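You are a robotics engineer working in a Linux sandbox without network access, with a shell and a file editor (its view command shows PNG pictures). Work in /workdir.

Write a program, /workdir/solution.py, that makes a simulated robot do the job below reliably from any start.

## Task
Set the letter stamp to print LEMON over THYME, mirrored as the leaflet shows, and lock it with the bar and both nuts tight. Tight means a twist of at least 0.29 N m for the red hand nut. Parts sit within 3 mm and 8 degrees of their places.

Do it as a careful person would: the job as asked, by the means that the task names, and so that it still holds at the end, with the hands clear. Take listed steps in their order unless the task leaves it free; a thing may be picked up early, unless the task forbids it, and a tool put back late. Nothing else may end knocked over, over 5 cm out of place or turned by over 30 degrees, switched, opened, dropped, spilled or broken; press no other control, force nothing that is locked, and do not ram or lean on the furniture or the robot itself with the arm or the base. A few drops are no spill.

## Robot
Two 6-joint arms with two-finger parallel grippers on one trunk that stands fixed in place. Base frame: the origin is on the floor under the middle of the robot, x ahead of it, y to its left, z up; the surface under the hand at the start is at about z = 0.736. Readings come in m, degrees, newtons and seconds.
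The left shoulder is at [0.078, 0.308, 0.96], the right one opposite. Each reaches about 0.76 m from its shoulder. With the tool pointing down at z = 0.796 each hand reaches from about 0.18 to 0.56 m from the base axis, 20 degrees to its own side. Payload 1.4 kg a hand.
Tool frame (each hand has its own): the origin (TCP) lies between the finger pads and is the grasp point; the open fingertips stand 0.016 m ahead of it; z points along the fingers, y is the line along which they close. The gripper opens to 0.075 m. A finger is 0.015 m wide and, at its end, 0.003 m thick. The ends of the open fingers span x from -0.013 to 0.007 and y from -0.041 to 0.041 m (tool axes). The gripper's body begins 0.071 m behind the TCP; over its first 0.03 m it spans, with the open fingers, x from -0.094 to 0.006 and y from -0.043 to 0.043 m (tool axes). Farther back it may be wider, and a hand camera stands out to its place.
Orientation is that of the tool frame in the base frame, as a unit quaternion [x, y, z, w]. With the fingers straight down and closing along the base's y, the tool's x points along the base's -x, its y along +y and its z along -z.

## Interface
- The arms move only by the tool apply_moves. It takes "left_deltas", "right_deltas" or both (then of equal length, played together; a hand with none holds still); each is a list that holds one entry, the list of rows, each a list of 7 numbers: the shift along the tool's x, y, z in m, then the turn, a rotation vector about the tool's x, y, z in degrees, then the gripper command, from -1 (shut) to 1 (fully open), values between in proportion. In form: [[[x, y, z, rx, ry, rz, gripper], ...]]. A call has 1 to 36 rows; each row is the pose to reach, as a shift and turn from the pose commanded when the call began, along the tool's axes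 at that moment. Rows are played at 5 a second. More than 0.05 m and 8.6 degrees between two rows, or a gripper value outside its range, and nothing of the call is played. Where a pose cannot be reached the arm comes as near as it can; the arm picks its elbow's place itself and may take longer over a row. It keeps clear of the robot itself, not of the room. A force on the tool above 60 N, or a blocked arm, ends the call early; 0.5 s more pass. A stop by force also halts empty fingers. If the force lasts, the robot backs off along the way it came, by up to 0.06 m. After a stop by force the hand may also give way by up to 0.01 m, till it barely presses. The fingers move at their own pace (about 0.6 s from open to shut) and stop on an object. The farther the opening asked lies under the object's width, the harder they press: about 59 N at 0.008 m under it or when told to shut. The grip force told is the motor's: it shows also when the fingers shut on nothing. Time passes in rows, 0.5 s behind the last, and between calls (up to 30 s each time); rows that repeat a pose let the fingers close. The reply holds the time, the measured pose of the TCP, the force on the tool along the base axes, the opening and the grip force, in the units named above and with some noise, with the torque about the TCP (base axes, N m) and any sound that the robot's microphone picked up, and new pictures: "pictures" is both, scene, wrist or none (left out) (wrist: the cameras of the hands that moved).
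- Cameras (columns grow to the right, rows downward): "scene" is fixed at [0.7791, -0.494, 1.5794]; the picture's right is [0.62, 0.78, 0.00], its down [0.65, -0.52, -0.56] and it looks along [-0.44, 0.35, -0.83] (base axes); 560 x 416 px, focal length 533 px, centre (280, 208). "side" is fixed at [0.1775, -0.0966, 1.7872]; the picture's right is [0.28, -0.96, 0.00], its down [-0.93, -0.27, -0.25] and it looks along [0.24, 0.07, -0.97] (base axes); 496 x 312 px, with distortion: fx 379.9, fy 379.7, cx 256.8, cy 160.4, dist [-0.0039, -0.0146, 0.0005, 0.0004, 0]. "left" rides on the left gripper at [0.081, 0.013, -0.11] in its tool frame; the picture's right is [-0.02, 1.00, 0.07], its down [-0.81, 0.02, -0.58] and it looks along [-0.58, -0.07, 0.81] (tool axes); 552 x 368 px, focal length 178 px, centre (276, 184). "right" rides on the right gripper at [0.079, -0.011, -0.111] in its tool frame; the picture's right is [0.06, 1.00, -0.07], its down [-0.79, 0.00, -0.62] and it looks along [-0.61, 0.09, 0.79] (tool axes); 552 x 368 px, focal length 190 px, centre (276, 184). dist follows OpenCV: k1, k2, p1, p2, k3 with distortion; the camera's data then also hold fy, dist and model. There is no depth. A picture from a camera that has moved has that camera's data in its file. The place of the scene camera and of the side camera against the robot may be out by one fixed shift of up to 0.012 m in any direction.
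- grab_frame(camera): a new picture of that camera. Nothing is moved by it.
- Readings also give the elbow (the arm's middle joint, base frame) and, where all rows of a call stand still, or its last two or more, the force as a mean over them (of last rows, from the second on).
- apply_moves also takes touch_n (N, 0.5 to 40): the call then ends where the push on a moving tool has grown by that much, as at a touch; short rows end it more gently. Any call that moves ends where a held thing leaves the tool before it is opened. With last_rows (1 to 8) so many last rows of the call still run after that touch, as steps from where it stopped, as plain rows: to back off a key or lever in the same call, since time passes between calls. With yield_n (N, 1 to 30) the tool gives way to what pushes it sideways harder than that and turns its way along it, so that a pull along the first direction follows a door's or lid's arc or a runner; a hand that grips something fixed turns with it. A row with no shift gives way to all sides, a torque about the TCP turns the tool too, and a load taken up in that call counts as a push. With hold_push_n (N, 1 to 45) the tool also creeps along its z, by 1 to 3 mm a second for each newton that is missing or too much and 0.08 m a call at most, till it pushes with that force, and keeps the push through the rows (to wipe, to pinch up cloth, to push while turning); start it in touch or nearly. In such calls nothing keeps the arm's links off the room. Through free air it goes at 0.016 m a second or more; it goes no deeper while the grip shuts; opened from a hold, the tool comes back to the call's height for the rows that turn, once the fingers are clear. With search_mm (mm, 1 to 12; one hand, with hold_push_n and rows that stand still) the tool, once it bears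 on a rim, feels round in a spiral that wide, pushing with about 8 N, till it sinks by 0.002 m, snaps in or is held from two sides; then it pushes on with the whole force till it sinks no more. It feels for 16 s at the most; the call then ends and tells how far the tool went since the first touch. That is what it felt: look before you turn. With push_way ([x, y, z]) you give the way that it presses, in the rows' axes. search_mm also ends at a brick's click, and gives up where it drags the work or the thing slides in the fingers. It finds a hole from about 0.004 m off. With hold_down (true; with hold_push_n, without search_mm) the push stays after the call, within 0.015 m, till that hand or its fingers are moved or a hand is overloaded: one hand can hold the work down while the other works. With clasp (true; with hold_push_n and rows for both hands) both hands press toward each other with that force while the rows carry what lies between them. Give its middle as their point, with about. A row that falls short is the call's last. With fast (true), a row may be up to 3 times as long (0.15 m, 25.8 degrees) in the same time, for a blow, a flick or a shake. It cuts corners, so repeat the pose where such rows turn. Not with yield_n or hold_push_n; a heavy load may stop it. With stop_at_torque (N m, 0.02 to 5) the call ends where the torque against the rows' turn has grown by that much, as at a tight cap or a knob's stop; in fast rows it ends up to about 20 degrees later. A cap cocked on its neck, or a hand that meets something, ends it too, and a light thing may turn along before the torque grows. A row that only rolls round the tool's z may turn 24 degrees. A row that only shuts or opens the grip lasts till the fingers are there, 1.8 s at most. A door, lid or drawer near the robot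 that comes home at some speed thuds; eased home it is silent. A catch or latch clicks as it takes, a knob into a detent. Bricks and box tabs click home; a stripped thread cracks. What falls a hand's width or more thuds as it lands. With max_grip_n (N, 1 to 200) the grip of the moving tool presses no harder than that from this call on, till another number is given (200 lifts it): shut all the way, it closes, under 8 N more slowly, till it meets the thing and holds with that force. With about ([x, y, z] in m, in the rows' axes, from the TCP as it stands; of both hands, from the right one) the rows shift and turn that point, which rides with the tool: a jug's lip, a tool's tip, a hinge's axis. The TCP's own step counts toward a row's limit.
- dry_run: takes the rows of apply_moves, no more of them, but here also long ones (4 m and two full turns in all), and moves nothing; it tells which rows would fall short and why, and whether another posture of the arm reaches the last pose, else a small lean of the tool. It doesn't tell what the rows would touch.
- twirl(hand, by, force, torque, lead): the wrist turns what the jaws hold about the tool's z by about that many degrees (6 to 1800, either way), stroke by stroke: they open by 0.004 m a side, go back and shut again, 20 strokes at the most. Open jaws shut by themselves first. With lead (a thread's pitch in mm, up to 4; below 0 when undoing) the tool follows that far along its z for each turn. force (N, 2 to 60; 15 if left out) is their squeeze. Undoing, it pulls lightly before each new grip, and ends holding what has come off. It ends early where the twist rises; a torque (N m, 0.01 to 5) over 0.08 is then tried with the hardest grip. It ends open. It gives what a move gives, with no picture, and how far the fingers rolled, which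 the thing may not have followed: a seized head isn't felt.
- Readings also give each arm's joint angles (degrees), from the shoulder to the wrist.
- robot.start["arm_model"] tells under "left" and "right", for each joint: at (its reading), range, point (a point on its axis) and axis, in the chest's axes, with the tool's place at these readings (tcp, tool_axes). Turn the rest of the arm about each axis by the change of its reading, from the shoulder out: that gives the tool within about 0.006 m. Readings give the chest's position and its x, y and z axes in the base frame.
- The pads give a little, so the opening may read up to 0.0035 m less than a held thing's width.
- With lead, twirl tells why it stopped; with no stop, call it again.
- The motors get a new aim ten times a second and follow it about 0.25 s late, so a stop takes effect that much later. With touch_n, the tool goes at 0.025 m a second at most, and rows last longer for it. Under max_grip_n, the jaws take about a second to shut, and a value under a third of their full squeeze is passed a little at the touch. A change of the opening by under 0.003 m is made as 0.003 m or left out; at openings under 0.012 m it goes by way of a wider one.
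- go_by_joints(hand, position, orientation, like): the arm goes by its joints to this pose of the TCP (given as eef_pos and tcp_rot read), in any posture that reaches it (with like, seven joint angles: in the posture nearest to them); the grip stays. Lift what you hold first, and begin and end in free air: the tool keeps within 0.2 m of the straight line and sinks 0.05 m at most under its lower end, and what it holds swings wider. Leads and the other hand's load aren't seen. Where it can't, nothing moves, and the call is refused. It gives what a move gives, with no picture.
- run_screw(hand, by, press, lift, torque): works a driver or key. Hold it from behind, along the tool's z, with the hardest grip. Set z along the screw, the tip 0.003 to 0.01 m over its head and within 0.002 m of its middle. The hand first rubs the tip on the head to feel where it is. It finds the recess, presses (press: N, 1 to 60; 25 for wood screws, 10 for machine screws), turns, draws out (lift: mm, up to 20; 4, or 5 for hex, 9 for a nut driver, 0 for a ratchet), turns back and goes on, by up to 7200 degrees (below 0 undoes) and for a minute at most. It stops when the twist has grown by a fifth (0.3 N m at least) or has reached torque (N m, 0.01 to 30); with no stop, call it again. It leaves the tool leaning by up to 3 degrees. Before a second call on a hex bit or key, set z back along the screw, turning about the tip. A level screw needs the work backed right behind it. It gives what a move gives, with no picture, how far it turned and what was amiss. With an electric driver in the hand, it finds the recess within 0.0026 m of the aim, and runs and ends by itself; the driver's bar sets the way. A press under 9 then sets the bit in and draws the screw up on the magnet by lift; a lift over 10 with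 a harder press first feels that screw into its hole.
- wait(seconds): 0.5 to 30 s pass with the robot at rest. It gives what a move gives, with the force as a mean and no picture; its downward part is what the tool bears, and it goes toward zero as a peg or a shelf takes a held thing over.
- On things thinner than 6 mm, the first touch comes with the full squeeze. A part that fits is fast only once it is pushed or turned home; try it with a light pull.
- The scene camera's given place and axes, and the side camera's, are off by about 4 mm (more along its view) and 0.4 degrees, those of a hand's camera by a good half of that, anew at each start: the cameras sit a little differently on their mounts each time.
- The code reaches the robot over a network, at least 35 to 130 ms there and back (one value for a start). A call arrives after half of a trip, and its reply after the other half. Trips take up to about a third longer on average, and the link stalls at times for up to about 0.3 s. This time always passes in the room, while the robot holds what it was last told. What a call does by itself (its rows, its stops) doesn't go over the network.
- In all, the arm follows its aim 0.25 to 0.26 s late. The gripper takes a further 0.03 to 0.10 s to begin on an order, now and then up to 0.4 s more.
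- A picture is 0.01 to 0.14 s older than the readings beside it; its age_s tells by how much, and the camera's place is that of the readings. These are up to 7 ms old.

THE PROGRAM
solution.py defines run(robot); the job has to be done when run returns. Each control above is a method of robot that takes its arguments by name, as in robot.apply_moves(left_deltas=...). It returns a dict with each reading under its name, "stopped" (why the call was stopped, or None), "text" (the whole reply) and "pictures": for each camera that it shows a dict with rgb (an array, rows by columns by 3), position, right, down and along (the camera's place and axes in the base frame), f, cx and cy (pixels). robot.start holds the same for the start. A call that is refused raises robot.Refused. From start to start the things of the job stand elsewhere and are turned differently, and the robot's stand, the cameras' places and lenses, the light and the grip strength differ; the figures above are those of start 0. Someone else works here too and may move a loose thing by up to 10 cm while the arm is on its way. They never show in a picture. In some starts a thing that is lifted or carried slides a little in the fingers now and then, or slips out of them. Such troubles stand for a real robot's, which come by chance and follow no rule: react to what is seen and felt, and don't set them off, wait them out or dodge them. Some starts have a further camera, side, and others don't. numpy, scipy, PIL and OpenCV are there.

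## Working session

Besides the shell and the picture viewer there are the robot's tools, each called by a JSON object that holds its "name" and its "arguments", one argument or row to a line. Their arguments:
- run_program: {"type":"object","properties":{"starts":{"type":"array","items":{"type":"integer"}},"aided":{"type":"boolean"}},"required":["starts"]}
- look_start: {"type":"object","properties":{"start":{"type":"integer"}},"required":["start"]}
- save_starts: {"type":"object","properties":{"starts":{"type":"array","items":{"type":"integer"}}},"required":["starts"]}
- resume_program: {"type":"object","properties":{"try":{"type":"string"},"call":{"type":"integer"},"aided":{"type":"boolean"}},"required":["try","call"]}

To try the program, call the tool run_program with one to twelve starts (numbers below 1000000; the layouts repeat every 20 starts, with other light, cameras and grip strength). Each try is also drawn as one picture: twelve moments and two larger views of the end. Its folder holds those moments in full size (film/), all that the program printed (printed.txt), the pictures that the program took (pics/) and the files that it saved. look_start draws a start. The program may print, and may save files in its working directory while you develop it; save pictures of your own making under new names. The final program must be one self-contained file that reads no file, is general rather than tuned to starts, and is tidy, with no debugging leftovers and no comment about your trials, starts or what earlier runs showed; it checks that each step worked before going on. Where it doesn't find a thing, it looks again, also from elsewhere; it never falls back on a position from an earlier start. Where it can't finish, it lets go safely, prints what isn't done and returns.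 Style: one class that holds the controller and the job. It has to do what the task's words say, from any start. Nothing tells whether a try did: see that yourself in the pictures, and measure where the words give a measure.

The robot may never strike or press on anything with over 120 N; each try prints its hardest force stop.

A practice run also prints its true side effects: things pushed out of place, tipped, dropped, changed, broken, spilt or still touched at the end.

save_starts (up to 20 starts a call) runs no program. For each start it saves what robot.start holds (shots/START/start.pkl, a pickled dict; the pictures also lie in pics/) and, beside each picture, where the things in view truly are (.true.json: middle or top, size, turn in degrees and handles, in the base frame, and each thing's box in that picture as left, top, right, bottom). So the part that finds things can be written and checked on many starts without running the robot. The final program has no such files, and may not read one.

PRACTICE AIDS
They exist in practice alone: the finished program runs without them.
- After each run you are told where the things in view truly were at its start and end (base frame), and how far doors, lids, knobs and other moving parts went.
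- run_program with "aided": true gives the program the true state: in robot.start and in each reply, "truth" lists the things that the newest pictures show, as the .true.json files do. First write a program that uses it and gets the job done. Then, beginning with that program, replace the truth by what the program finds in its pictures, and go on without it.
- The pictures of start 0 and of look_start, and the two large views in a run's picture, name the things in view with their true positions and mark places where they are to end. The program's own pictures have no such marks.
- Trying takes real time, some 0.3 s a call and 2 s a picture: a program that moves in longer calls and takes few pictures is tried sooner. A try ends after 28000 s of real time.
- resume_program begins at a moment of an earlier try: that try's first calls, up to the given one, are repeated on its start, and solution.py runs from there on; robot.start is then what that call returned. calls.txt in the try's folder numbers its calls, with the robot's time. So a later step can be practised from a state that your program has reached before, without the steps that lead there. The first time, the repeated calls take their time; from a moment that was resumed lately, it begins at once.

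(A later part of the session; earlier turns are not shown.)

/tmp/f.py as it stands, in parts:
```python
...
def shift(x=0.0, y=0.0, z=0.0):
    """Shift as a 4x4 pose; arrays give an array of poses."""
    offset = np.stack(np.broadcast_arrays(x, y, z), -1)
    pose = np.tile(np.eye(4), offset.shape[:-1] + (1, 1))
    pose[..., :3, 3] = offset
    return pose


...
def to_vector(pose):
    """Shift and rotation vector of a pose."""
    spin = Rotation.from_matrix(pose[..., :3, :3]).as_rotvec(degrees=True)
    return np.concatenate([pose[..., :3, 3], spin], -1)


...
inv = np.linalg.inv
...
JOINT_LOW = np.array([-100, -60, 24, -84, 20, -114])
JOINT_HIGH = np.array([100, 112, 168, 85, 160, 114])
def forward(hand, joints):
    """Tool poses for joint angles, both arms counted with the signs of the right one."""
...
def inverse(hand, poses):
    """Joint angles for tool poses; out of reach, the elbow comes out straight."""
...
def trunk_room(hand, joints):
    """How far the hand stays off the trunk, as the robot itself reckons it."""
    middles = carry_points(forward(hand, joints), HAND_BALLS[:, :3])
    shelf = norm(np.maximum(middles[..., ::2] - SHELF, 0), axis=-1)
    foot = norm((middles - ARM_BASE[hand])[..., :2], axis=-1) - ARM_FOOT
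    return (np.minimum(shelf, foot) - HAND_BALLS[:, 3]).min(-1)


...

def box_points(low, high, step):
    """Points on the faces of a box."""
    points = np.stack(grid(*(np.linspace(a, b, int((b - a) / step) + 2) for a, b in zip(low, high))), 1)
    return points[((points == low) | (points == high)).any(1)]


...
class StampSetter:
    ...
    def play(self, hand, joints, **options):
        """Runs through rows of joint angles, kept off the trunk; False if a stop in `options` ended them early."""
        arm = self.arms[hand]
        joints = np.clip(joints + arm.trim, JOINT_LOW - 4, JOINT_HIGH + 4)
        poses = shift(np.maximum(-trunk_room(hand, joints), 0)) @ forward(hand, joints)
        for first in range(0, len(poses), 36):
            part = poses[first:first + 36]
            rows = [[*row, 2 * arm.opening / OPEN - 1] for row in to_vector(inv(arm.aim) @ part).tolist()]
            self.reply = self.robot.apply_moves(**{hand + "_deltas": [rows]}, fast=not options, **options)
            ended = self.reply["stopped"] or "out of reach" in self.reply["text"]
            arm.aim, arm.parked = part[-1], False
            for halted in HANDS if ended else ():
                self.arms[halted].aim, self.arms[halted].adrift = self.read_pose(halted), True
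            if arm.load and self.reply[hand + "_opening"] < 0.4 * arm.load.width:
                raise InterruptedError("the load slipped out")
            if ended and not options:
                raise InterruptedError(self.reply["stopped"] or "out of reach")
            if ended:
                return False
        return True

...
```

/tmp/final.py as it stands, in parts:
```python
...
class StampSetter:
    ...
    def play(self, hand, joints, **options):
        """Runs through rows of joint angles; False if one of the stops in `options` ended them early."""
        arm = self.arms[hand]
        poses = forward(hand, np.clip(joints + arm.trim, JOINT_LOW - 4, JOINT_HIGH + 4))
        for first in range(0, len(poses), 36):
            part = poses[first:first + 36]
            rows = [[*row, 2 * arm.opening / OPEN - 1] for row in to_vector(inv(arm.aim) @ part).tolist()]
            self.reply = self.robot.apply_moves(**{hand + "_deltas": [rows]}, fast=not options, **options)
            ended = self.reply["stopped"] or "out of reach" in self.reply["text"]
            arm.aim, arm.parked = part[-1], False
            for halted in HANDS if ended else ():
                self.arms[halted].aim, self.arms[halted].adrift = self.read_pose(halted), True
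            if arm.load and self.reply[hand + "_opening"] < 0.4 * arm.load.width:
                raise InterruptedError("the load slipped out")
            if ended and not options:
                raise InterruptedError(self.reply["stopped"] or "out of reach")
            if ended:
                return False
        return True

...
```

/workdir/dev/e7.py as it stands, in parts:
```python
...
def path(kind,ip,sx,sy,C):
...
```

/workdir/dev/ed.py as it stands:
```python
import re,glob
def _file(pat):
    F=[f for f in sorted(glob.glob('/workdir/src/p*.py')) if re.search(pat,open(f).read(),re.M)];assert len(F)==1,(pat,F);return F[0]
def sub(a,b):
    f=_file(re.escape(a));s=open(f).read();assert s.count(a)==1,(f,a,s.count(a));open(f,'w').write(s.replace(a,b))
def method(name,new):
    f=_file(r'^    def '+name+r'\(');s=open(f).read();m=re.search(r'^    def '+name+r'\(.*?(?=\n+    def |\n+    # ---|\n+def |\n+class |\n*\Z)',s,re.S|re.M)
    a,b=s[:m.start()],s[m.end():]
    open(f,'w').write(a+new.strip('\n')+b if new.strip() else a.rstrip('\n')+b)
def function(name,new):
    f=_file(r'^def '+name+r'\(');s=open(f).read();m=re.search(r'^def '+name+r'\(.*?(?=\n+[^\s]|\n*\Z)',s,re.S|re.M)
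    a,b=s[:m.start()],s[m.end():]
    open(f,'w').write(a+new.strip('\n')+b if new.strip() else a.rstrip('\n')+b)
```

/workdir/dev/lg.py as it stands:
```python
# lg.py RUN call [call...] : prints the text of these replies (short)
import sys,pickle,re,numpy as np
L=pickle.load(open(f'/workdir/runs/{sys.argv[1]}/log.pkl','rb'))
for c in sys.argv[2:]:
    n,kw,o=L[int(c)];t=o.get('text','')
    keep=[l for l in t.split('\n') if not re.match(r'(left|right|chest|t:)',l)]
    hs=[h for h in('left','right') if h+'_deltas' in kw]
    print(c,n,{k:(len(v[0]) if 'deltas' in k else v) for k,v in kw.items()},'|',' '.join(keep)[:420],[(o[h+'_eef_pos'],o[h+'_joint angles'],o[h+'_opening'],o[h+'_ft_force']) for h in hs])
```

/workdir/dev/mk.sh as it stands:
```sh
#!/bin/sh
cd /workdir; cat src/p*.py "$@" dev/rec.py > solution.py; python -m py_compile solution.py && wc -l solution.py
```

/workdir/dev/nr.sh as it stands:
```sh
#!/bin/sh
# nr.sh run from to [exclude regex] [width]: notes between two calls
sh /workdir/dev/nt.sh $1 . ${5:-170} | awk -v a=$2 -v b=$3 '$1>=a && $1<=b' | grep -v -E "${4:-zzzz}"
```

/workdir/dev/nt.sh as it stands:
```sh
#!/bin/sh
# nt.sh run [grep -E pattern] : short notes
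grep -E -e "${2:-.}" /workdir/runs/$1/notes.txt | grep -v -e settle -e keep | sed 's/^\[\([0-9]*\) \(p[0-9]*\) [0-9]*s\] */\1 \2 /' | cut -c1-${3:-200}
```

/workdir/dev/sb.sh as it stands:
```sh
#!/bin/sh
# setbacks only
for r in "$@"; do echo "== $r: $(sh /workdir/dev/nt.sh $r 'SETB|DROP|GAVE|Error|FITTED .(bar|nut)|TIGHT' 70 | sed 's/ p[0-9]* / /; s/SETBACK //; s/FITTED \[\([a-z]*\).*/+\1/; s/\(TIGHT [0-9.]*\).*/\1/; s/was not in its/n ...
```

```bash
cd /workdir && cat > /tmp/e.py <<'E'
exec(open('/workdir/dev/ed.py').read())
sub('''        """Runs through rows of joint angles, kept off the trunk; False if a stop in `options` ended them early."""
        arm = self.arms[hand]
        joints = np.clip(joints + arm.trim, JOINT_LOW - 4, JOINT_HIGH + 4)
        poses = shift(np.maximum(-trunk_room(hand, joints), 0)) @ forward(hand, joints)
''','''        """Runs through rows of joint angles; False if one of the stops in `options` ended them early."""
        arm = self.arms[hand]
        poses = nearest_reachable(hand, joints + arm.trim)
''')
sub('''def box_points(low''','''def nearest_reachable(hand, joints):
    """The tool's poses for these postures, with the elbow kept bent, the joints in range and the hand off the trunk."""
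    low, high = JOINT_LOW - 4, JOINT_HIGH + 4
    joints = np.clip(joints + np.outer(np.maximum(low - joints, 0)[:, 2], [0, -0.5, 1, -0.5, 0, 0]), low, high)
    return shift(np.maximum(-trunk_room(hand, joints), 0)) @ forward(hand, joints)


def box_points(low''')
E
python /tmp/e.py; python dev/final.py /tmp/f.py; python - <<'E'
import sys;sys.path.insert(0,'/tmp')
from f import *
np.set_printoptions(precision=1,suppress=True)
T=forward('left',np.array([17.2,72.8,29.7,54.9,93.6,14.3]))
P=shift(z=np.array([0,0.01,0.022,0.03]))@T
q=inverse('left',P);print(q)
print((forward('left',np.clip(q,JOINT_LOW-4,JOINT_HIGH+4))-P)[:,:3,3]*1000)
print((nearest_reachable('left',q)-P)[:,:3,3]*1000, to_vector(inv(P)@nearest_reachable('left',q))[:,3:])
print(nearest_reachable('left',[q[0]]+np.zeros(6)).shape)
E
sed -n 1,30p /tmp/f.py
```

```text
lines 2223 undefined {'reason'} unused {'_', '__init__'}
attrs never read {None}
long 0
[[17.2 72.8 29.7 54.9 93.6 14.3]
 [17.2 73.2 26.6 57.6 93.6 14.3]
 [17.2 74.8 20.6 62.  93.6 14.3]
 [17.2 77.3 13.8 66.3 93.6 14.3]]
[[ -0.    0.    0. ]
 [ -0.    0.    0. ]
 [ -0.    0.    0. ]
 [-21.4  -6.6 -31.6]]
[[-0.   0.   0. ]
 [-0.   0.   0. ]
 [-0.   0.   0. ]
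 [-1.6 -0.5  0.3]] [[ 0.  0. -0.]
 [-0.  0. -0.]
 [-0.  0. -0.]
 [ 0.  0. -0.]]
(1, 4, 4)
"""Sets the letter stamp: two rows of type, the lock bar and both hand nuts.

Lengths are in metres and angles in degrees; the parts' shapes are in millimetres at nominal size.
"""
from collections import Counter, namedtuple
from contextlib import suppress
from functools import lru_cache
from itertools import product
from types import SimpleNamespace

import cv2
import numpy as np
from scipy import ndimage
from scipy.optimize import least_squares
from scipy.spatial.transform import Rotation

# ---------------------------------------------------------------- poses


def turn(axis, angle):
    """Turn about axis 0, 1 or 2 as a 4x4 pose; an array of angles gives an array of poses."""
    angle = np.radians(angle)
    i, j = (axis + 1) % 3, (axis + 2) % 3
    pose = np.tile(np.eye(4), np.shape(angle) + (1, 1))
    pose[..., i, i] = pose[..., j, j] = np.cos(angle)
    pose[..., j, i] = np.sin(angle)
    pose[..., i, j] = -np.sin(angle)
    return pose
```

```bash
cd /workdir && sh dev/mk.sh && df -h . | tail -1
```

```text
2332 solution.py
/dev/vda        252G  3.4G   78G   5% /
```

{"name": "run_program", "arguments": {
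  "starts": [441,442,443,444,445,446,448,449,452,453,454,457]
}}

```text
start 441: the program ran to its end; ended at 1662 s after 939 calls; force stops 0; side effects: none; picture: runs/054_start441/film.png
truly, at the start (base frame, m): letter stamp block middle [0.513, -0.127, 0.756], turned -83.0 degrees; letter l block middle [0.358, 0.071, 0.748], turned -57.0 degrees; letter e block middle [0.573, -0.059, 0.748], turned 173.0 degrees; letter m block middle [0.655, -0.066, 0.748], turned -19.0 degrees; letter o block middle [0.446, 0.213, 0.752], turned 115.0 degrees; letter n block middle [0.646, -0.179, 0.748], turned -73.0 degrees; letter t block middle [0.655, 0.145, 0.748], turned 25.0 degrees; letter h block middle [0.606, -0.218, 0.748], turned 144.0 degrees; letter y block middle [0.436, -0.382, 0.748], turned 170.0 degrees; letter m block middle [0.374, 0.145, 0.748], turned -4.0 degrees; letter e block middle [0.571, -0.48, 0.748], turned 22.0 degrees; brass lock bar middle [0.391, -0.112, 0.736], turned -71.0 degrees; red hand nut middle [0.389, 0.011, 0.739], turned -8.0 degrees; red hand nut middle [0.382, -0.229, 0.739], turned 73.0 degrees; letter a block middle [0.495, 0.108, 0.752], turned -85.0 degrees; long type mat middle [0.524, 0.139, 0.734], turned -79.0 degrees
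truly, at the end (base frame, m): letter stamp block middle [0.405, -0.114, 0.756], turned -86.0 degrees; letter l block middle [0.386, -0.084, 0.772], turned 94.0 degrees; letter e block middle [0.387, -0.1, 0.772], turned 94.0 degrees; letter m block middle [0.388, -0.116, 0.772], turned 94.0 degrees; letter o block middle [0.39, -0.131, 0.772], turned 94.0 degrees; letter n block middle [0.391, -0.147, 0.772], turned -86.0 degrees; letter t block middle [0.419, -0.081, 0.772], turned 94.0 degrees; letter h block middle [0.42, -0.097, 0.772], turned 94.0 degrees; letter y block middle [0.421, -0.113, 0.772], turned 94.0 degrees; letter m block middle [0.423, -0.129, 0.772], turned 94.0 degrees; letter e block middle [0.424, -0.145, 0.772], turned 94.0 degrees; brass lock bar middle [0.405, -0.114, 0.767], turned -86.0 degrees; red hand nut middle [0.4, -0.044, 0.778], turned 42.0 degrees; red hand nut middle [0.41, -0.184, 0.778], turned -92.0 degrees; short type mat middle [0.574, -0.342, 0.734], turned -87.0 degrees; letter a block middle [0.495, 0.108, 0.752], turned -85.0 degrees

start 442: the program ran to its end; ended at 1820 s after 1062 calls; force stops 0; side effects: none; picture: runs/054_start442/film.png
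truly, at the start (base frame, m): letter stamp block middle [0.585, 0.149, 0.764], turned -6.0 degrees; letter l block middle [0.513, 0.426, 0.76], turned -175.0 degrees; letter e block middle [0.356, 0.027, 0.756], turned -157.0 degrees; letter m block middle [0.431, 0.156, 0.756], turned -175.0 degrees; letter o block middle [0.676, 0.04, 0.756], turned 33.0 degrees; letter n block middle [0.424, 0.32, 0.756], turned 90.0 degrees; letter t block middle [0.431, -0.17, 0.756], turned -169.0 degrees; letter h block middle [0.473, 0.504, 0.756], turned 138.0 degrees; letter y block middle [0.628, 0.431, 0.76], turned 80.0 degrees; letter m block middle [0.59, -0.004, 0.756], turned -26.0 degrees; letter e block middle [0.391, 0.123, 0.756], turned 8.0 degrees; brass lock bar middle [0.436, 0.014, 0.744], turned -92.0 degrees; red hand nut middle [0.446, 0.199, 0.746], turned 159.0 degrees; red hand nut middle [0.508, -0.299, 0.746], turned -107.0 degrees; letter a block middle [0.531, 0.314, 0.76], turned -97.0 degrees; long type mat middle [0.567, 0.338, 0.742], turned -92.0 degrees
truly, at the end (base frame, m): letter stamp block middle [0.446, 0.044, 0.764], turned 66.0 degrees; letter l block middle [0.448, 0.007, 0.78], turned -114.0 degrees; letter e block middle [0.443, 0.081, 0.78], turned -114.0 degrees; letter m block middle [0.436, 0.065, 0.78], turned -113.0 degrees; letter o block middle [0.468, 0.052, 0.78], turned -113.0 degrees; letter n block middle [0.474, 0.067, 0.78], turned 66.0 degrees; letter t block middle [0.417, 0.02, 0.78], turned -114.0 degrees; letter h block middle [0.423, 0.036, 0.78], turned -114.0 degrees; letter y block middle [0.43, 0.051, 0.78], turned -113.0 degrees; letter m block middle [0.461, 0.037, 0.78], turned -114.0 degrees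; letter e block middle [0.455, 0.022, 0.78], turned -114.0 degrees; brass lock bar middle [0.446, 0.044, 0.776], turned 67.0 degrees; red hand nut middle [0.417, -0.022, 0.786], turned 57.0 degrees; red hand nut middle [0.475, 0.11, 0.786], turned 9.0 degrees; letter a block middle [0.531, 0.314, 0.76], turned -97.0 degrees; long type mat middle [0.567, 0.338, 0.742], turned -92.0 degrees

start 443: the program ran to its end; ended at 1569 s after 936 calls; force stops 0; side effects: none; picture: runs/054_start443/film.png
truly, at the start (base frame, m): letter stamp block middle [0.527, -0.191, 0.756], turned -171.0 degrees; letter l block middle [0.352, 0.088, 0.748], turned 137.0 degrees; letter e block middle [0.413, -0.288, 0.748], turned -35.0 degrees; letter m block middle [0.358, -0.432, 0.748], turned 26.0 degrees; letter o block middle [0.415, 0.087, 0.75], turned 91.0 degrees; letter n block middle [0.509, -0.02, 0.748], turned 70.0 degrees; letter t block middle [0.364, 0.178, 0.748], turned -14.0 degrees; letter h block middle [0.654, -0.128, 0.748], turned 113.0 degrees; letter y block middle [0.421, -0.078, 0.748], turned 179.0 degrees; letter m block middle [0.699, -0.344, 0.748], turned 153.0 degrees; letter e block middle [0.526, -0.062, 0.748], turned 39.0 degrees; brass lock bar middle [0.369, -0.078, 0.736], turned -85.0 degrees; red hand nut middle [0.696, 0.133, 0.738], turned 168.0 degrees; red hand nut middle [0.316, -0.054, 0.738], turned 106.0 degrees; short type mat middle [0.536, -0.345, 0.734], turned -86.0 degrees; letter r block middle [0.534, 0.156, 0.752], turned -84.0 degrees
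truly, at the end (base frame, m): letter stamp block middle [0.408, -0.101, 0.756], turned -74.0 degrees; letter l block middle [0.383, -0.075, 0.772], turned 106.0 degrees; letter e block middle [0.433, -0.128, 0.772], turned 106.0 degrees; letter m block middle [0.429, -0.112, 0.772], turned 106.0 degrees; letter o block middle [0.396, -0.122, 0.772], turned 106.0 degrees; letter n block middle [0.401, -0.137, 0.772], turned 106.0 degrees; letter t block middle [0.416, -0.065, 0.772], turned 106.0 degrees; letter h block middle [0.42, -0.081, 0.772], turned 106.0 degrees; letter y block middle [0.425, -0.097, 0.772], turned 106.0 degrees; letter m block middle [0.392, -0.106, 0.772], turned 106.0 degrees; letter e block middle [0.387, -0.09, 0.772], turned 106.0 degrees; brass lock bar middle [0.408, -0.102, 0.767], turned -74.0 degrees; red hand nut middle [0.428, -0.17, 0.778], turned 171.0 degrees; red hand nut middle [0.388, -0.033, 0.778], turned 44.0 degrees; short type mat middle [0.536, -0.345, 0.734], turned -86.0 degrees; letter a block middle [0.468, 0.101, 0.752], turned -91.0 degrees

start 444: the program ran to its end; ended at 1831 s after 1009 calls; force stops 0; side effects: none; picture: runs/054_start444/film.png
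truly, at the start (base frame, m): letter stamp block middle [0.502, -0.185, 0.758], turned -52.0 degrees; letter l block middle [0.584, 0.297, 0.749], turned 169.0 degrees; letter e block middle [0.508, -0.37, 0.753], turned -148.0 degrees; letter m block middle [0.311, -0.067, 0.749], turned -145.0 degrees; letter o block middle [0.649, -0.201, 0.749], turned -63.0 degrees; letter n block middle [0.309, -0.44, 0.749], turned 66.0 degrees; letter t block middle [0.382, 0.084, 0.749], turned -86.0 degrees; letter h block middle [0.351, -0.21, 0.749], turned -66.0 degrees; letter y block middle [0.608, -0.436, 0.749], turned -25.0 degrees; letter m block middle [0.634, -0.117, 0.749], turned 180.0 degrees; letter e block middle [0.701, 0.162, 0.749], turned -118.0 degrees; brass lock bar middle [0.384, -0.105, 0.736], turned -92.0 degrees; red hand nut middle [0.4, 0.161, 0.739], turned 102.0 degrees; red hand nut middle [0.352, -0.269, 0.739], turned 124.0 degrees; letter a block middle [0.495, 0.082, 0.753], turned -98.0 degrees; long type mat middle [0.531, 0.106, 0.734], turned -92.0 degrees
truly, at the end (base frame, m): letter stamp block middle [0.401, -0.086, 0.758], turned -81.0 degrees; letter l block middle [0.378, -0.055, 0.774], turned 99.0 degrees; letter e block middle [0.38, -0.072, 0.774], turned 99.0 degrees; letter m block middle [0.422, -0.1, 0.774], turned 99.0 degrees; letter o block middle [0.386, -0.106, 0.774], turned 99.0 degrees; letter n block middle [0.389, -0.124, 0.774], turned 99.0 degrees; letter t block middle [0.414, -0.049, 0.774], turned 99.0 degrees; letter h block middle [0.416, -0.066, 0.774], turned 100.0 degrees; letter y block middle [0.419, -0.083, 0.774], turned 99.0 degrees; letter m block middle [0.383, -0.089, 0.774],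 turned 99.0 degrees; letter e block middle [0.425, -0.118, 0.774], turned 98.0 degrees; brass lock bar middle [0.4, -0.086, 0.77], turned -81.0 degrees; red hand nut middle [0.413, -0.161, 0.781], turned -121.0 degrees; red hand nut middle [0.389, -0.011, 0.781], turned -46.0 degrees; short type mat middle [0.491, -0.417, 0.734], turned -83.0 degrees; letter a block middle [0.495, 0.082, 0.753], turned -98.0 degrees

start 445: the program ran to its end; ended at 1967 s after 1137 calls; force stops 1, the hardest at 64 N; side effects: none; picture: runs/054_start445/film.png
truly, at the start (base frame, m): letter stamp block middle [0.414, -0.191, 0.764], turned 89.0 degrees; letter l block middle [0.527, -0.134, 0.756], turned -162.0 degrees; letter e block middle [0.201, -0.368, 0.756], turned -143.0 degrees; letter m block middle [0.506, -0.101, 0.756], turned -60.0 degrees; letter o block middle [0.255, 0.115, 0.756], turned -141.0 degrees; letter n block middle [0.26, -0.388, 0.756], turned 112.0 degrees; letter t block middle [0.551, -0.231, 0.756], turned 54.0 degrees; letter h block middle [0.486, -0.522, 0.756], turned 80.0 degrees; letter y block middle [0.432, -0.073, 0.756], turned -111.0 degrees; letter m block middle [0.346, -0.098, 0.756], turned 30.0 degrees; letter e block middle [0.541, 0.044, 0.756], turned -102.0 degrees; brass lock bar middle [0.243, -0.255, 0.744], turned -94.0 degrees; red hand nut middle [0.535, 0.195, 0.746], turned -109.0 degrees; red hand nut middle [0.316, -0.208, 0.746], turned 46.0 degrees; letter a block middle [0.377, 0.044, 0.76], turned -95.0 degrees; letter r block middle [0.447, 0.094, 0.76], turned -88.0 degrees
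truly, at the end (base frame, m): letter stamp block middle [0.313, -0.172, 0.764], turned 93.0 degrees; letter l block middle [0.331, -0.204, 0.78], turned -87.0 degrees; letter e block middle [0.294, -0.14, 0.78], turned -87.0 degrees; letter m block middle [0.295, -0.156, 0.78], turned -87.0 degrees; letter o block middle [0.329, -0.154, 0.78], turned -88.0 degrees; letter n block middle [0.328, -0.137, 0.78], turned -87.0 degrees; letter t block middle [0.297, -0.205, 0.78], turned -87.0 degrees; letter h block middle [0.297, -0.189, 0.78], turned -87.0 degrees; letter y block middle [0.296, -0.172, 0.78], turned -87.0 degrees; letter m block middle [0.33, -0.171, 0.78], turned -87.0 degrees; letter e block middle [0.33, -0.187, 0.78], turned -88.0 degrees; brass lock bar middle [0.313, -0.172, 0.776], turned -87.0 degrees; red hand nut middle [0.31, -0.099, 0.786], turned 172.0 degrees; red hand nut middle [0.317, -0.244, 0.786], turned -97.0 degrees; short type mat middle [0.412, -0.406, 0.742], turned -90.0 degrees; letter r block middle [0.447, 0.094, 0.76], turned -88.0 degrees

start 446: the program ran to its end; ended at 1798 s after 993 calls; force stops 0; side effects: none; picture: runs/054_start446/film.png
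truly, at the start (base frame, m): letter stamp block middle [0.546, -0.028, 0.764], turned -172.0 degrees; letter l block middle [0.702, -0.281, 0.756], turned 93.0 degrees; letter e block middle [0.461, 0.337, 0.756], turned 179.0 degrees; letter m block middle [0.489, -0.119, 0.756], turned 120.0 degrees; letter o block middle [0.625, 0.183, 0.756], turned 4.0 degrees; letter n block middle [0.507, -0.477, 0.756], turned -146.0 degrees; letter t block middle [0.672, 0.09, 0.756], turned -4.0 degrees; letter h block middle [0.353, 0.039, 0.756], turned 23.0 degrees; letter y block middle [0.432, -0.195, 0.756], turned -65.0 degrees; letter m block middle [0.353, 0.106, 0.756], turned -10.0 degrees; letter e block middle [0.691, 0.229, 0.756], turned 29.0 degrees; brass lock bar middle [0.404, -0.059, 0.743], turned -89.0 degrees; red hand nut middle [0.385, -0.216, 0.745], turned -38.0 degrees; red hand nut middle [0.381, -0.336, 0.745], turned 74.0 degrees; letter a block middle [0.489, 0.142, 0.76], turned -90.0 degrees; long type mat middle [0.522, 0.17, 0.741], turned -85.0 degrees
truly, at the end (base frame, m): letter stamp block middle [0.408, -0.092, 0.764], turned 103.0 degrees; letter l block middle [0.434, -0.121, 0.781], turned -77.0 degrees; letter e block middle [0.429, -0.105, 0.781], turned -77.0 degrees; letter m block middle [0.425, -0.088, 0.781], turned -77.0 degrees; letter o block middle [0.421, -0.071, 0.781], turned -77.0 degrees; letter n block middle [0.417, -0.055, 0.781], turned 103.0 degrees; letter t block middle [0.399, -0.129, 0.781], turned -77.0 degrees; letter h block middle [0.395, -0.113, 0.781], turned -77.0 degrees; letter y block middle [0.391, -0.096, 0.781], turned -77.0 degrees; letter m block middle [0.387, -0.08, 0.781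], turned -76.0 degrees; letter e block middle [0.383, -0.063, 0.781], turned -77.0 degrees; brass lock bar middle [0.408, -0.093, 0.776], turned -77.0 degrees; red hand nut middle [0.425, -0.165, 0.787], turned 24.0 degrees; red hand nut middle [0.391, -0.019, 0.787], turned 89.0 degrees; letter a block middle [0.489, 0.142, 0.76], turned -90.0 degrees; short type mat middle [0.566, -0.303, 0.741], turned -85.0 degrees

start 448: the program ran to its end; ended at 1878 s after 1023 calls; force stops 0; side effects: none; picture: runs/054_start448/film.png
truly, at the start (base frame, m): letter stamp block middle [0.498, -0.089, 0.764], turned -81.0 degrees; letter l block middle [0.58, -0.216, 0.755], turned 131.0 degrees; letter e block middle [0.383, -0.356, 0.755], turned 160.0 degrees; letter m block middle [0.41, -0.019, 0.755], turned -153.0 degrees; letter o block middle [0.637, 0.232, 0.755], turned 2.0 degrees; letter n block middle [0.334, 0.033, 0.755], turned -86.0 degrees; letter t block middle [0.612, -0.182, 0.755], turned 26.0 degrees; letter h block middle [0.35, -0.24, 0.755], turned 47.0 degrees; letter y block middle [0.431, 0.246, 0.759], turned 107.0 degrees; letter m block middle [0.6, -0.073, 0.755], turned -138.0 degrees; letter e block middle [0.54, -0.424, 0.759], turned 54.0 degrees; brass lock bar middle [0.402, -0.136, 0.742], turned -101.0 degrees; red hand nut middle [0.326, -0.132, 0.745], turned -38.0 degrees; red hand nut middle [0.469, -0.229, 0.745], turned 126.0 degrees; short type mat middle [0.562, -0.355, 0.74], turned -95.0 degrees; letter a block middle [0.474, 0.122, 0.759], turned -92.0 degrees
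truly, at the end (base frame, m): letter stamp block middle [0.42, -0.086, 0.764], turned -97.0 degrees; letter l block middle [0.406, -0.049, 0.78], turned 83.0 degrees; letter e block middle [0.404, -0.067, 0.78], turned 83.0 degrees; letter m block middle [0.435, -0.105, 0.78], turned 83.0 degrees; letter o block middle [0.4, -0.101, 0.78], turned 83.0 degrees; letter n block middle [0.398, -0.118, 0.78], turned 84.0 degrees; letter t block middle [0.442, -0.054, 0.78], turned 83.0 degrees; letter h block middle [0.44, -0.071, 0.78], turned -97.0 degrees; letter y block middle [0.437, -0.087, 0.78], turned 83.0 degrees; letter m block middle [0.403, -0.084, 0.78], turned 84.0 degrees; letter e block middle [0.433, -0.122, 0.78], turned 83.0 degrees; brass lock bar middle [0.42, -0.086, 0.775], turned -97.0 degrees; red hand nut middle [0.411, -0.16, 0.786], turned -156.0 degrees; red hand nut middle [0.429, -0.012, 0.786], turned 157.0 degrees; short type mat middle [0.562, -0.355, 0.74], turned -95.0 degrees; letter a block middle [0.474, 0.122, 0.759], turned -92.0 degrees

start 449: the program ran to its end; ended at 1664 s after 925 calls; force stops 0; side effects: none; picture: runs/054_start449/film.png
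truly, at the start (base frame, m): letter stamp block middle [0.55, 0.04, 0.761], turned 175.0 degrees; letter l block middle [0.484, 0.15, 0.757], turned -157.0 degrees; letter e block middle [0.385, 0.284, 0.753], turned 111.0 degrees; letter m block middle [0.6, 0.332, 0.757], turned -157.0 degrees; letter o block middle [0.701, 0.312, 0.753], turned -37.0 degrees; letter n block middle [0.354, -0.188, 0.753], turned 44.0 degrees; letter t block middle [0.394, -0.329, 0.753], turned -67.0 degrees; letter h block middle [0.399, 0.084, 0.753], turned -8.0 degrees; letter y block middle [0.535, -0.155, 0.757], turned 106.0 degrees; letter m block middle [0.472, -0.193, 0.755], turned 68.0 degrees; letter e block middle [0.549, 0.388, 0.753], turned 111.0 degrees; brass lock bar middle [0.406, -0.073, 0.74], turned -88.0 degrees; red hand nut middle [0.561, -0.055, 0.742], turned -8.0 degrees; red hand nut middle [0.425, -0.269, 0.742], turned -96.0 degrees; letter a block middle [0.512, 0.208, 0.757], turned -90.0 degrees; short type mat middle [0.559, -0.216, 0.737], turned -82.0 degrees
truly, at the end (base frame, m): letter stamp block middle [0.426, -0.015, 0.761], turned -127.0 degrees; letter l block middle [0.432, 0.025, 0.778], turned 53.0 degrees; letter e block middle [0.422, 0.011, 0.778], turned 53.0 degrees; letter m block middle [0.411, -0.003, 0.778], turned 53.0 degrees; letter o block middle [0.401, -0.017, 0.778], turned -127.0 degrees; letter n block middle [0.39, -0.031, 0.778], turned 52.0 degrees; letter t block middle [0.461, 0.002, 0.778], turned 53.0 degrees; letter h block middle [0.451, -0.012, 0.778], turned 53.0 degrees; letter y block middle [0.44, -0.026, 0.778], turned 53.0 degrees; letter m block middle [0.43, -0.04, 0.778], turned 53.0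 degrees; letter e block middle [0.419, -0.053, 0.778], turned 53.0 degrees; brass lock bar middle [0.426, -0.014, 0.774], turned 53.0 degrees; red hand nut middle [0.472, 0.046, 0.785], turned -59.0 degrees; red hand nut middle [0.379, -0.075, 0.785], turned -100.0 degrees; letter a block middle [0.512, 0.208, 0.757], turned -90.0 degrees; long type mat middle [0.544, 0.236, 0.737], turned -84.0 degrees

start 452: the program ran to its end; ended at 1842 s after 1031 calls; force stops 0; side effects: none; picture: runs/054_start452/film.png
truly, at the start (base frame, m): letter stamp block middle [0.522, 0.033, 0.766], turned 89.0 degrees; letter l block middle [0.673, -0.286, 0.757], turned -25.0 degrees; letter e block middle [0.455, 0.234, 0.761], turned 90.0 degrees; letter m block middle [0.323, 0.094, 0.757], turned -145.0 degrees; letter o block middle [0.527, -0.265, 0.761], turned 66.0 degrees; letter n block middle [0.447, 0.406, 0.761], turned 67.0 degrees; letter t block middle [0.428, -0.195, 0.757], turned -113.0 degrees; letter h block middle [0.673, -0.105, 0.757], turned 173.0 degrees; letter y block middle [0.669, 0.076, 0.757], turned -170.0 degrees; letter m block middle [0.316, 0.319, 0.757], turned 106.0 degrees; letter e block middle [0.445, 0.129, 0.757], turned 120.0 degrees; brass lock bar middle [0.385, -0.016, 0.745], turned -111.0 degrees; red hand nut middle [0.355, 0.226, 0.747], turned -162.0 degrees; red hand nut middle [0.673, 0.012, 0.747], turned -75.0 degrees; letter a block middle [0.474, 0.3, 0.761], turned -88.0 degrees; long type mat middle [0.505, 0.329, 0.743], turned -83.0 degrees
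truly, at the end (base frame, m): letter stamp block middle [0.385, 0.004, 0.766], turned 105.0 degrees; letter l block middle [0.41, -0.024, 0.782], turned -76.0 degrees; letter e block middle [0.36, 0.032, 0.782], turned -75.0 degrees; letter m block middle [0.401, 0.008, 0.782], turned -76.0 degrees; letter o block middle [0.397, 0.024, 0.782], turned 105.0 degrees; letter n block middle [0.393, 0.041, 0.782], turned -75.0 degrees; letter t block middle [0.377, -0.033, 0.782], turned -75.0 degrees; letter h block middle [0.373, -0.017, 0.782], turned 105.0 degrees; letter y block middle [0.368, -0.001, 0.782], turned -75.0 degrees; letter m block middle [0.364, 0.015, 0.782], turned -75.0 degrees; letter e block middle [0.406, -0.008, 0.782], turned -75.0 degrees; brass lock bar middle [0.384, 0.004, 0.777], turned 105.0 degrees; red hand nut middle [0.403, -0.066, 0.788], turned 157.0 degrees; red hand nut middle [0.366, 0.074, 0.788], turned 91.0 degrees; letter a block middle [0.474, 0.3, 0.761], turned -88.0 degrees; long type mat middle [0.505, 0.329, 0.743], turned -83.0 degrees

start 453: the program ran to its end; ended at 1863 s after 1046 calls; force stops 0; side effects: none; picture: runs/054_start453/film.png
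truly, at the start (base frame, m): letter stamp block middle [0.522, 0.056, 0.762], turned 85.0 degrees; letter l block middle [0.665, 0.403, 0.754], turned 26.0 degrees; letter e block middle [0.404, -0.15, 0.754], turned 21.0 degrees; letter m block middle [0.605, -0.007, 0.754], turned -166.0 degrees; letter o block middle [0.355, 0.064, 0.754], turned -43.0 degrees; letter n block middle [0.433, 0.053, 0.754], turned 86.0 degrees; letter t block middle [0.404, -0.089, 0.754], turned 132.0 degrees; letter h block middle [0.661, 0.303, 0.754], turned 113.0 degrees; letter y block middle [0.668, -0.115, 0.754], turned 149.0 degrees; letter m block middle [0.359, -0.059, 0.754], turned -82.0 degrees; letter e block middle [0.366, 0.344, 0.754], turned -39.0 degrees; brass lock bar middle [0.408, 0.105, 0.741], turned -87.0 degrees; red hand nut middle [0.638, 0.136, 0.743], turned -77.0 degrees; red hand nut middle [0.338, 0.019, 0.743], turned 20.0 degrees; letter a block middle [0.501, 0.275, 0.758], turned -93.0 degrees; long type mat middle [0.535, 0.302, 0.738], turned -88.0 degrees
truly, at the end (base frame, m): letter stamp block middle [0.448, 0.057, 0.762], turned 69.0 degrees; letter l block middle [0.452, 0.018, 0.779], turned -110.0 degrees; letter e block middle [0.458, 0.034, 0.779], turned -111.0 degrees; letter m block middle [0.464, 0.05, 0.779], turned -111.0 degrees; letter o block middle [0.471, 0.066, 0.779], turned -111.0 degrees; letter n block middle [0.477, 0.083, 0.779], turned 69.0 degrees; letter t block middle [0.419, 0.031, 0.779], turned -112.0 degrees; letter h block middle [0.425, 0.047, 0.779], turned 69.0 degrees; letter y block middle [0.431, 0.064, 0.779], turned -112.0 degrees; letter m block middle [0.437, 0.08, 0.779], turned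 -111.0 degrees; letter e block middle [0.443, 0.096, 0.779], turned -112.0 degrees; brass lock bar middle [0.448, 0.057, 0.774], turned -112.0 degrees; red hand nut middle [0.475, 0.128, 0.786], turned 86.0 degrees; red hand nut middle [0.42, -0.014, 0.786], turned -31.0 degrees; letter a block middle [0.501, 0.275, 0.758], turned -93.0 degrees; long type mat middle [0.535, 0.302, 0.738], turned -88.0 degrees

start 454: the program ran to its end; ended at 1982 s after 1122 calls; force stops 0; side effects: none; picture: runs/054_start454/film.png
truly, at the start (base frame, m): letter stamp block middle [0.549, -0.13, 0.759], turned -162.0 degrees; letter l block middle [0.657, 0.258, 0.742], turned 43.0 degrees; letter e block middle [0.397, -0.046, 0.751], turned -103.0 degrees; letter m block middle [0.332, -0.021, 0.751], turned 55.0 degrees; letter o block middle [0.503, 0.027, 0.751], turned -62.0 degrees; letter n block middle [0.361, -0.255, 0.751], turned 147.0 degrees; letter t block middle [0.444, 0.191, 0.751], turned 85.0 degrees; letter h block middle [0.37, 0.148, 0.751], turned 18.0 degrees; letter y block middle [0.428, 0.001, 0.751], turned 90.0 degrees; letter m block middle [0.381, -0.349, 0.751], turned 99.0 degrees; letter e block middle [0.447, -0.268, 0.751], turned 86.0 degrees; brass lock bar middle [0.428, -0.163, 0.739], turned -77.0 degrees; red hand nut middle [0.433, 0.054, 0.742], turned 138.0 degrees; red hand nut middle [0.377, -0.172, 0.742], turned -95.0 degrees; letter a block middle [0.535, 0.146, 0.755], turned -92.0 degrees; short type mat middle [0.558, -0.346, 0.738], turned -87.0 degrees
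truly, at the end (base frame, m): letter stamp block middle [0.424, -0.069, 0.759], turned 99.0 degrees; letter l block middle [0.445, -0.098, 0.774], turned -81.0 degrees; letter e block middle [0.404, -0.041, 0.774], turned -81.0 degrees; letter m block middle [0.44, -0.067, 0.774], turned -81.0 degrees; letter o block middle [0.438, -0.051, 0.774], turned 99.0 degrees; letter n block middle [0.435, -0.036, 0.774], turned 99.0 degrees; letter t block middle [0.412, -0.102, 0.774], turned -81.0 degrees; letter h block middle [0.41, -0.087, 0.774], turned -82.0 degrees; letter y block middle [0.408, -0.072, 0.774], turned -81.0 degrees; letter m block middle [0.406, -0.056, 0.774], turned -81.0 degrees; letter e block middle [0.442, -0.082, 0.774], turned -81.0 degrees; brass lock bar middle [0.424, -0.07, 0.77], turned -82.0 degrees; red hand nut middle [0.434, -0.137, 0.779], turned -152.0 degrees; red hand nut middle [0.414, -0.002, 0.779], turned 93.0 degrees; short type mat middle [0.558, -0.346, 0.738], turned -87.0 degrees; letter a block middle [0.535, 0.146, 0.755], turned -92.0 degrees

start 457: the program ran to its end; ended at 1893 s after 1079 calls; force stops 0; side effects: none; picture: runs/054_start457/film.png
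truly, at the start (base frame, m): letter stamp block middle [0.647, -0.188, 0.775], turned -64.0 degrees; letter l block middle [0.528, -0.13, 0.767], turned -138.0 degrees; letter e block middle [0.436, -0.451, 0.767], turned 17.0 degrees; letter m block middle [0.455, -0.14, 0.767], turned -65.0 degrees; letter o block middle [0.554, -0.165, 0.767], turned -152.0 degrees; letter n block middle [0.524, -0.278, 0.767], turned 160.0 degrees; letter t block middle [0.472, 0.04, 0.767], turned -39.0 degrees; letter h block middle [0.57, 0.057, 0.771], turned 44.0 degrees; letter y block middle [0.556, -0.33, 0.767], turned -69.0 degrees; letter m block middle [0.476, -0.101, 0.767], turned -131.0 degrees; letter e block middle [0.49, -0.03, 0.767], turned -145.0 degrees; brass lock bar middle [0.503, -0.248, 0.754], turned -91.0 degrees; red hand nut middle [0.744, -0.217, 0.756], turned 73.0 degrees; red hand nut middle [0.47, -0.396, 0.756], turned -107.0 degrees; letter a block middle [0.598, 0.027, 0.771], turned -91.0 degrees; long type mat middle [0.631, 0.055, 0.752], turned -85.0 degrees
truly, at the end (base frame, m): letter stamp block middle [0.484, -0.234, 0.775], turned -84.0 degrees; letter l block middle [0.463, -0.202, 0.791], turned 96.0 degrees; letter e block middle [0.505, -0.266, 0.791], turned 96.0 degrees; letter m block middle [0.467, -0.235, 0.791], turned 96.0 degrees; letter o block middle [0.468, -0.253, 0.791], turned -85.0 degrees; letter n block middle [0.47, -0.269, 0.791], turned -84.0 degrees; letter t block middle [0.498, -0.198, 0.791], turned 96.0 degrees; letter h block middle [0.499, -0.215, 0.791], turned -84.0 degrees; letter y block middle [0.501, -0.232, 0.791], turned 96.0 degrees; letter m block middle [0.503, -0.249, 0.791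], turned 96.0 degrees; letter e block middle [0.465, -0.218, 0.791], turned 96.0 degrees; brass lock bar middle [0.484, -0.233, 0.787], turned -84.0 degrees; red hand nut middle [0.492, -0.308, 0.798], turned -168.0 degrees; red hand nut middle [0.477, -0.16, 0.798], turned 71.0 degrees; short type mat middle [0.627, -0.438, 0.752], turned -92.0 degrees
```

```bash
cd /workdir; sh dev/sb.sh $(ls runs | grep ^054) 2>&1 | cut -c1-400; grep -B12 -A3 "SETBACK stopped" runs/054_start445/notes.txt | cut -c1-170
```

```text
== 054_start441: 629 +bar;673 +nut;782 TIGHT 0.47;822 +nut;932 TIGHT 0.45;
== 054_start442: 491 the grip missed;665 +bar;700 +nut;807 TIGHT 0.42;947 +nut;1056 TIGHT 0.56;
== 054_start443: 608 +bar;645 +nut;747 TIGHT 0.44;824 +nut;929 TIGHT 0.43;
== 054_start444: 682 +bar;721 +nut;829 TIGHT 0.47;898 +nut;1002 TIGHT 0.42;
== 054_start445: 510 the hand met something;519 the hand met something;528 the hand met something;537 the hand met something;639 the hand was hindered;650 stopped in row 5 (right hand): the force on the tool ;670 the hand was hindered;684 the hand was hindered;768 +bar;799 +nut;922 TIGHT 0.42;1007 +nut;1132 TIGHT 0.48;
== 054_start446: 646 +bar;682 +nut;817 TIGHT 0.49;856 +nut;987 TIGHT 0.48;
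== 054_start448: 678 +bar;683 a part not in place;785 +nut;884 TIGHT 0.43;920 +nut;1017 TIGHT 0.42;
== 054_start449: 571 +bar;637 +nut;758 TIGHT 0.49;799 +nut;919 TIGHT 0.45;
== 054_start452: 658 +bar;721 +nut;837 TIGHT 0.48;909 +nut;1024 TIGHT 0.44;
== 054_start453: 685 +bar;755 +nut;865 TIGHT 0.44;929 +nut;1040 TIGHT 0.48;
== 054_start454: 727 +bar;813 +nut;933 TIGHT 0.45;998 +nut;1116 TIGHT 0.47;
== 054_start457: 660 a part not in place;716 +bar;781 +nut;884 TIGHT 0.42;968 +nut;1072 TIGHT 0.42;
[636 p173 1032s]   confirm bar [0.8 0.8] 0.89 0 0.98 [-1.7 0.53 -0.39 0.02 -0.02 -0.15]
[637 p173 1034s]   settle [-2.6 -0.16 -2.4] dq [-0.55 1.1 0.31 -0.75 -0.45 -0.51] res [-0.05 0.66 0.29 -0.45 -0.15 -0.34] trim [0.05 -0.1 -0.17 0.03 0.07 0]
[638 p173 1035s]   settle [-1.2 -0.27 -1.6] dq [-0.05 0.66 0.29 -0.45 -0.15 -0.34] res [-0.06 0.58 0.02 -0.16 -0.06 -0.34] trim [0.04 0.09 -0.03 -0.06 0.06 -0.03]
[639 p173 1036s]   settle [-1.4 -0.57 -1.2] dq [-0.06 0.58 0.02 -0.16 -0.06 -0.34] res [0.02 -0 0.56 -0.72 0.14 -0.17] trim [0.03 0.27 -0.02 -0.09 0.05 -0.07]
[639 p173 1036s] SETBACK the hand was hindered
[640 p173 1038s] keep
[643 p174 1041s]   stamp [0.75 0.75] 1 [2.1 -3.5 2 -1.1 0.2 0.18]
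[643 p174 1041s] plan bar right cost 10.08 take 9.76 grip 59 slack 0 tilt 13.97 direct
[645 p175 1044s]   confirm bar [0.81 0.8] 0.9 0 1 [9.4 1.6 -0.01 0.02 0.02 0.2]
[646 p175 1048s]   settle [0.04 -0.21 1.4] dq [-4.1 7.8 7.9 -17.7 0.6 -3.7] res [-0.12 -1 0.54 -0.18 -0.05 0.26] trim [0.03 0.27 0.26 -0.23 0.07 -0.08]
[647 p176 1048s]   confirm bar [0.8 0.79] 0.89 0 1 [-0.99 -0.73 -0.02 0.01 0.03 -0.2]
[648 p176 1050s]   settle [-1.3 -0.58 1.6] dq [0.14 4.2 2.1 -7 -0.08 0.75] res [-0.08 -1 0.54 0.12 0.17 0.06] trim [0.02 0.06 0.53 -0.27 0.06 -0.06]
[650 p176 1053s] SETBACK stopped in row 5 (right hand): the force on the tool passed its limit at 64 N (the readings are from after the stop); the commanded pose is now t
[651 p176 1055s] keep
[652 p176 1056s]   restated None [0 0.1 -0 -0 -0 -0]
[655 p176 1060s]   restated None [-0.17 -0.75 0.98 0.32 -0.26 -0.37]
```

```bash
cd /workdir && sh dev/nr.sh 054_start445 495 700 | grep -v -E "confirm|load|stamp \[" | cut -c1-150 | head -70; python dev/lg.py 054_start445 508 509 510 511 633 634 635 637 638 639 648 649 650 | cut -c1-300
```

```text
499 p137 insert -1 -0.05 [3 -2.6 -1 -0.25 -0.68 -0.41] [2.8 3.2 14.2] attempt 0
502 p137 lifted 1.78 1.06 [-0.48 0.01]
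505 p138 FITTED [M -16.5 -17 24] 
507 p139 near E 0.02 [[E 0.8]]
507 p139 at 
507 p139 plan E right cost 6.11 take 5.63 grip 66 slack 0 tilt 10.02 direct
510 p140 SETBACK the hand met something
512 p140 restated None [-0.2 0 0.2 0 -0 0]
514 p140 restated None [-0.41 -1.8 0.19 0.63 0 -0.46]
516 p141 plan E right cost 8.37 take 7.9 grip 66 slack 0 tilt 10.02 direct
519 p142 SETBACK the hand met something
521 p142 restated None [-0.2 0 0.1 -0 -0 -0]
523 p142 restated None [-0.16 -1.2 0.35 0.48 0.07 -0.32]
525 p143 plan E right cost 10.22 take 9.75 grip 66 slack 0 tilt 10.02 direct
528 p144 SETBACK the hand met something
530 p144 restated None [-0.1 0 0.1 0 -0 0]
532 p144 restated None [0.51 -2.2 0.44 0.62 -0 -0.31]
534 p145 plan E right cost 12.2 take 11.72 grip 66 slack 0 tilt 10.03 direct
537 p146 SETBACK the hand met something
539 p146 restated None [-0.1 0.1 0.1 -0 0 -0.11]
541 p146 restated None [-0.03 -1.7 0.25 0.45 0.18 -0.47]
543 p147 plan E right cost 14.21 take 12.73 grip 65 slack 0 tilt 20.03 direct
550 p149 grip 15.2 15.95 55.9 [-1.3 0 -0.7]
557 p151 touch -0.63 pressed 4.37 [0.6 0.3 6.2]
562 p152 insert -1 0.28 [0.78 0.42 -0.7 0.21 -0.56 0.05] [3.6 5 3] attempt 0
565 p152 lifted -0 0.29 [-0.31 0.31]
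569 p153 FITTED [E -33 -17 24] 
569 p153 berth 6.75 work [3.2] [0.31 -0.16] -80 from [0.39 -0.19] -92.92 right 44 [nut] 28.28
571 p154 near nut 0.02 [[nut 0.77]]
571 p154 at 
571 p154 berth 6.75 work [3.2] [0.31 -0.16] -80 from [0.39 -0.19] -92.92 right 44 [nut] 28.28
571 p154 plan nut right cost 4.31 take 0.18 grip 9 slack 0 tilt 20 [0.27 -0]
578 p156 touch -0.09 pressed 4.91 [-7.8 4.3 19.6]
582 p157 grip 24.4 25.44 55.5 [-0.64 0 0.57]
588 p159 touch 4.41 pressed 9.41 [-1.6 -3 10.3]
592 p159 lifted -0.11 0.39 [-0.84 -0.31]
596 p160 berth 2.95 work [2.2] [0.31 -0.16] -80 from [0.39 -0.19] -92.92 right 44 [] 28.28
605 p163 touch 1.43 pressed 6.43 [4.8 0.7 14]
607 p163 grip 4.8 5.05 56.4 [0.12 0 0.5]
609 p163 touch 2.63 pressed 7.63 [2.1 0.9 21.8]
612 p163 lifted -0.52 -0.99 [0.59 0.22]
617 p165 near bar 0.02 []
617 p165 near bar 0.14 [[bar 0.77]]
617 p165 at 
619 p166 near bar 0.02 [[bar 0.74]]
619 p166 at 
621 p167 near bar 0.02 []
621 p167 near bar 0.14 []
623 p168 near bar 0.02 []
623 p168 near bar 0.14 []
625 p169 near bar 0.02 [[bar 0.79]]
625 p169 at 
627 p170 near bar 0.02 [[bar 0.8]]
627 p170 at 
627 p170 plan bar right cost 9.83 take 3.99 grip 34 slack 0 tilt 21.01 [0.45 -0.14]
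634 p172 touch -1.42 pressed 3.58 [-3.5 -2.4 41.1]
639 p173 SETBACK the hand was hindered
643 p174 plan bar right cost 10.08 take 9.76 grip 59 slack 0 tilt 13.97 direct
650 p176 SETBACK stopped in row 5 (right hand): the force on the tool passed its limit at 64 N (the readings are from after the stop); the commanded p
652 p176 restated None [0 0.1 -0 -0 -0 -0]
655 p176 restated None [-0.17 -0.75 0.98 0.32 -0.26 -0.37]
657 p177 plan bar right cost 11.44 take 5.22 grip 19 slack 0 tilt 7.09 [0.45 -0.14]
665 p179 touch 0.87 pressed 5.87 [-3.3 6.1 49.6]
670 p180 SETBACK the hand was hindered
674 p181 plan bar right cost 12.76 take 12.43 grip 59 slack 0 tilt 13.89 direct
681 p183 touch -0.02 pressed 4.98 [-4.7 -0.8 58.8]
684 p184 SETBACK the hand was hindered
688 p185 plan bar right cost 13.27 take 7.63 grip 32 slack 0 tilt 6.76 [0.45 -0.14]
695 p187 touch 0.47 pressed 5.47 [-3.3 -9.4 47.1]
508 apply_moves {'right_deltas': 6, 'fast': True} |  [([0.217, -0.3632, 0.8237], [-4.7, 0.3, 0.0, 145.1, 38.6, 96.9, -43.6], 0.0745, [-0.1, 2.3, 2.2])]
509 grab_frame {'camera': 'right'} | taken []
510 apply_moves {'right_deltas': 9, 'fast': False, 'touch_n': 30} |  [([0.2038, -0.3678, 0.7991], [-6.1, 3.1, 0.0, 150.4, 30.5, 97.4, -45.3], 0.0322, [0.6, 0.6, 2.3])]
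511 apply_moves {'right_deltas': 7, 'fast': True} |  [([0.2147, -0.3661, 0.8229], [-5.2, 0.6, 0.0, 145.4, 38.5, 97.4, -44.5], 0.0322, [-4.6, -1.3, -0.8])]
633 apply_moves {'right_deltas': 3, 'fast': True} |  [([0.246, -0.2524, 0.7665], [9.4, 1.7, 0.0, 160.1, 9.2, 70.0, -79.0], 0.0326, [0.1, -1.2, -4.3])]
634 apply_moves {'right_deltas': 5, 'fast': True} |  [([0.2422, -0.2535, 0.7562], [9.2, 5.3, 0.0, 160.3, 6.9, 69.9, -79.3], 0.0326, [-3.5, -2.4, 41.1])]
635 apply_moves {'right_deltas': 3, 'fast': True} |  [([0.2471, -0.2521, 0.7613], [9.9, 3.5, 0.0, 160.5, 6.7, 70.4, -78.4], 0.0326, [4.1, 0.1, -2.2])]
637 apply_moves {'right_deltas': 3, 'fast': True} |  [([0.2471, -0.2529, 0.7602], [9.3, 3.9, 0.0, 160.5, 6.4, 70.0, -78.6], 0.0326, [-2.2, 0.1, 18.5])]
638 apply_moves {'right_deltas': 3, 'fast': True} |  [([0.2458, -0.2528, 0.7594], [9.3, 4.0, 0.0, 160.7, 6.2, 69.9, -78.7], 0.0325, [-1.2, -0.3, 26.2])]
639 apply_moves {'right_deltas': 3, 'fast': True} |  [([0.2459, -0.2525, 0.7589], [9.4, 4.5, 0.0, 160.3, 6.6, 69.9, -78.7], 0.0325, [-2.0, -1.0, 26.0])]
648 apply_moves {'right_deltas': 4, 'fast': True} |  [([0.2373, -0.3196, 0.7607], [-6.5, 3.8, 0.0, 159.3, 12.9, 104.5, 84.1], 0.0328, [-3.1, -2.1, 2.8])]
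649 apply_moves {'right_deltas': 3, 'fast': True} |  [([0.2397, -0.3202, 0.7611], [-6.5, 4.0, 0.0, 158.9, 13.0, 104.6, 84.4], 0.0328, [-1.4, -0.3, 0.4])]
650 apply_moves {'right_deltas': 5, 'fast': True} | stops so far: 1, the hardest at 64 N stopped in row 5 (right hand): the force on the tool passed its limit at 64 N (the readings are from after the stop); the commanded pose is now the measured one [([0.2356, -0.3194, 0.7575], [-6.5, 5.3, 0.0, 158.
```

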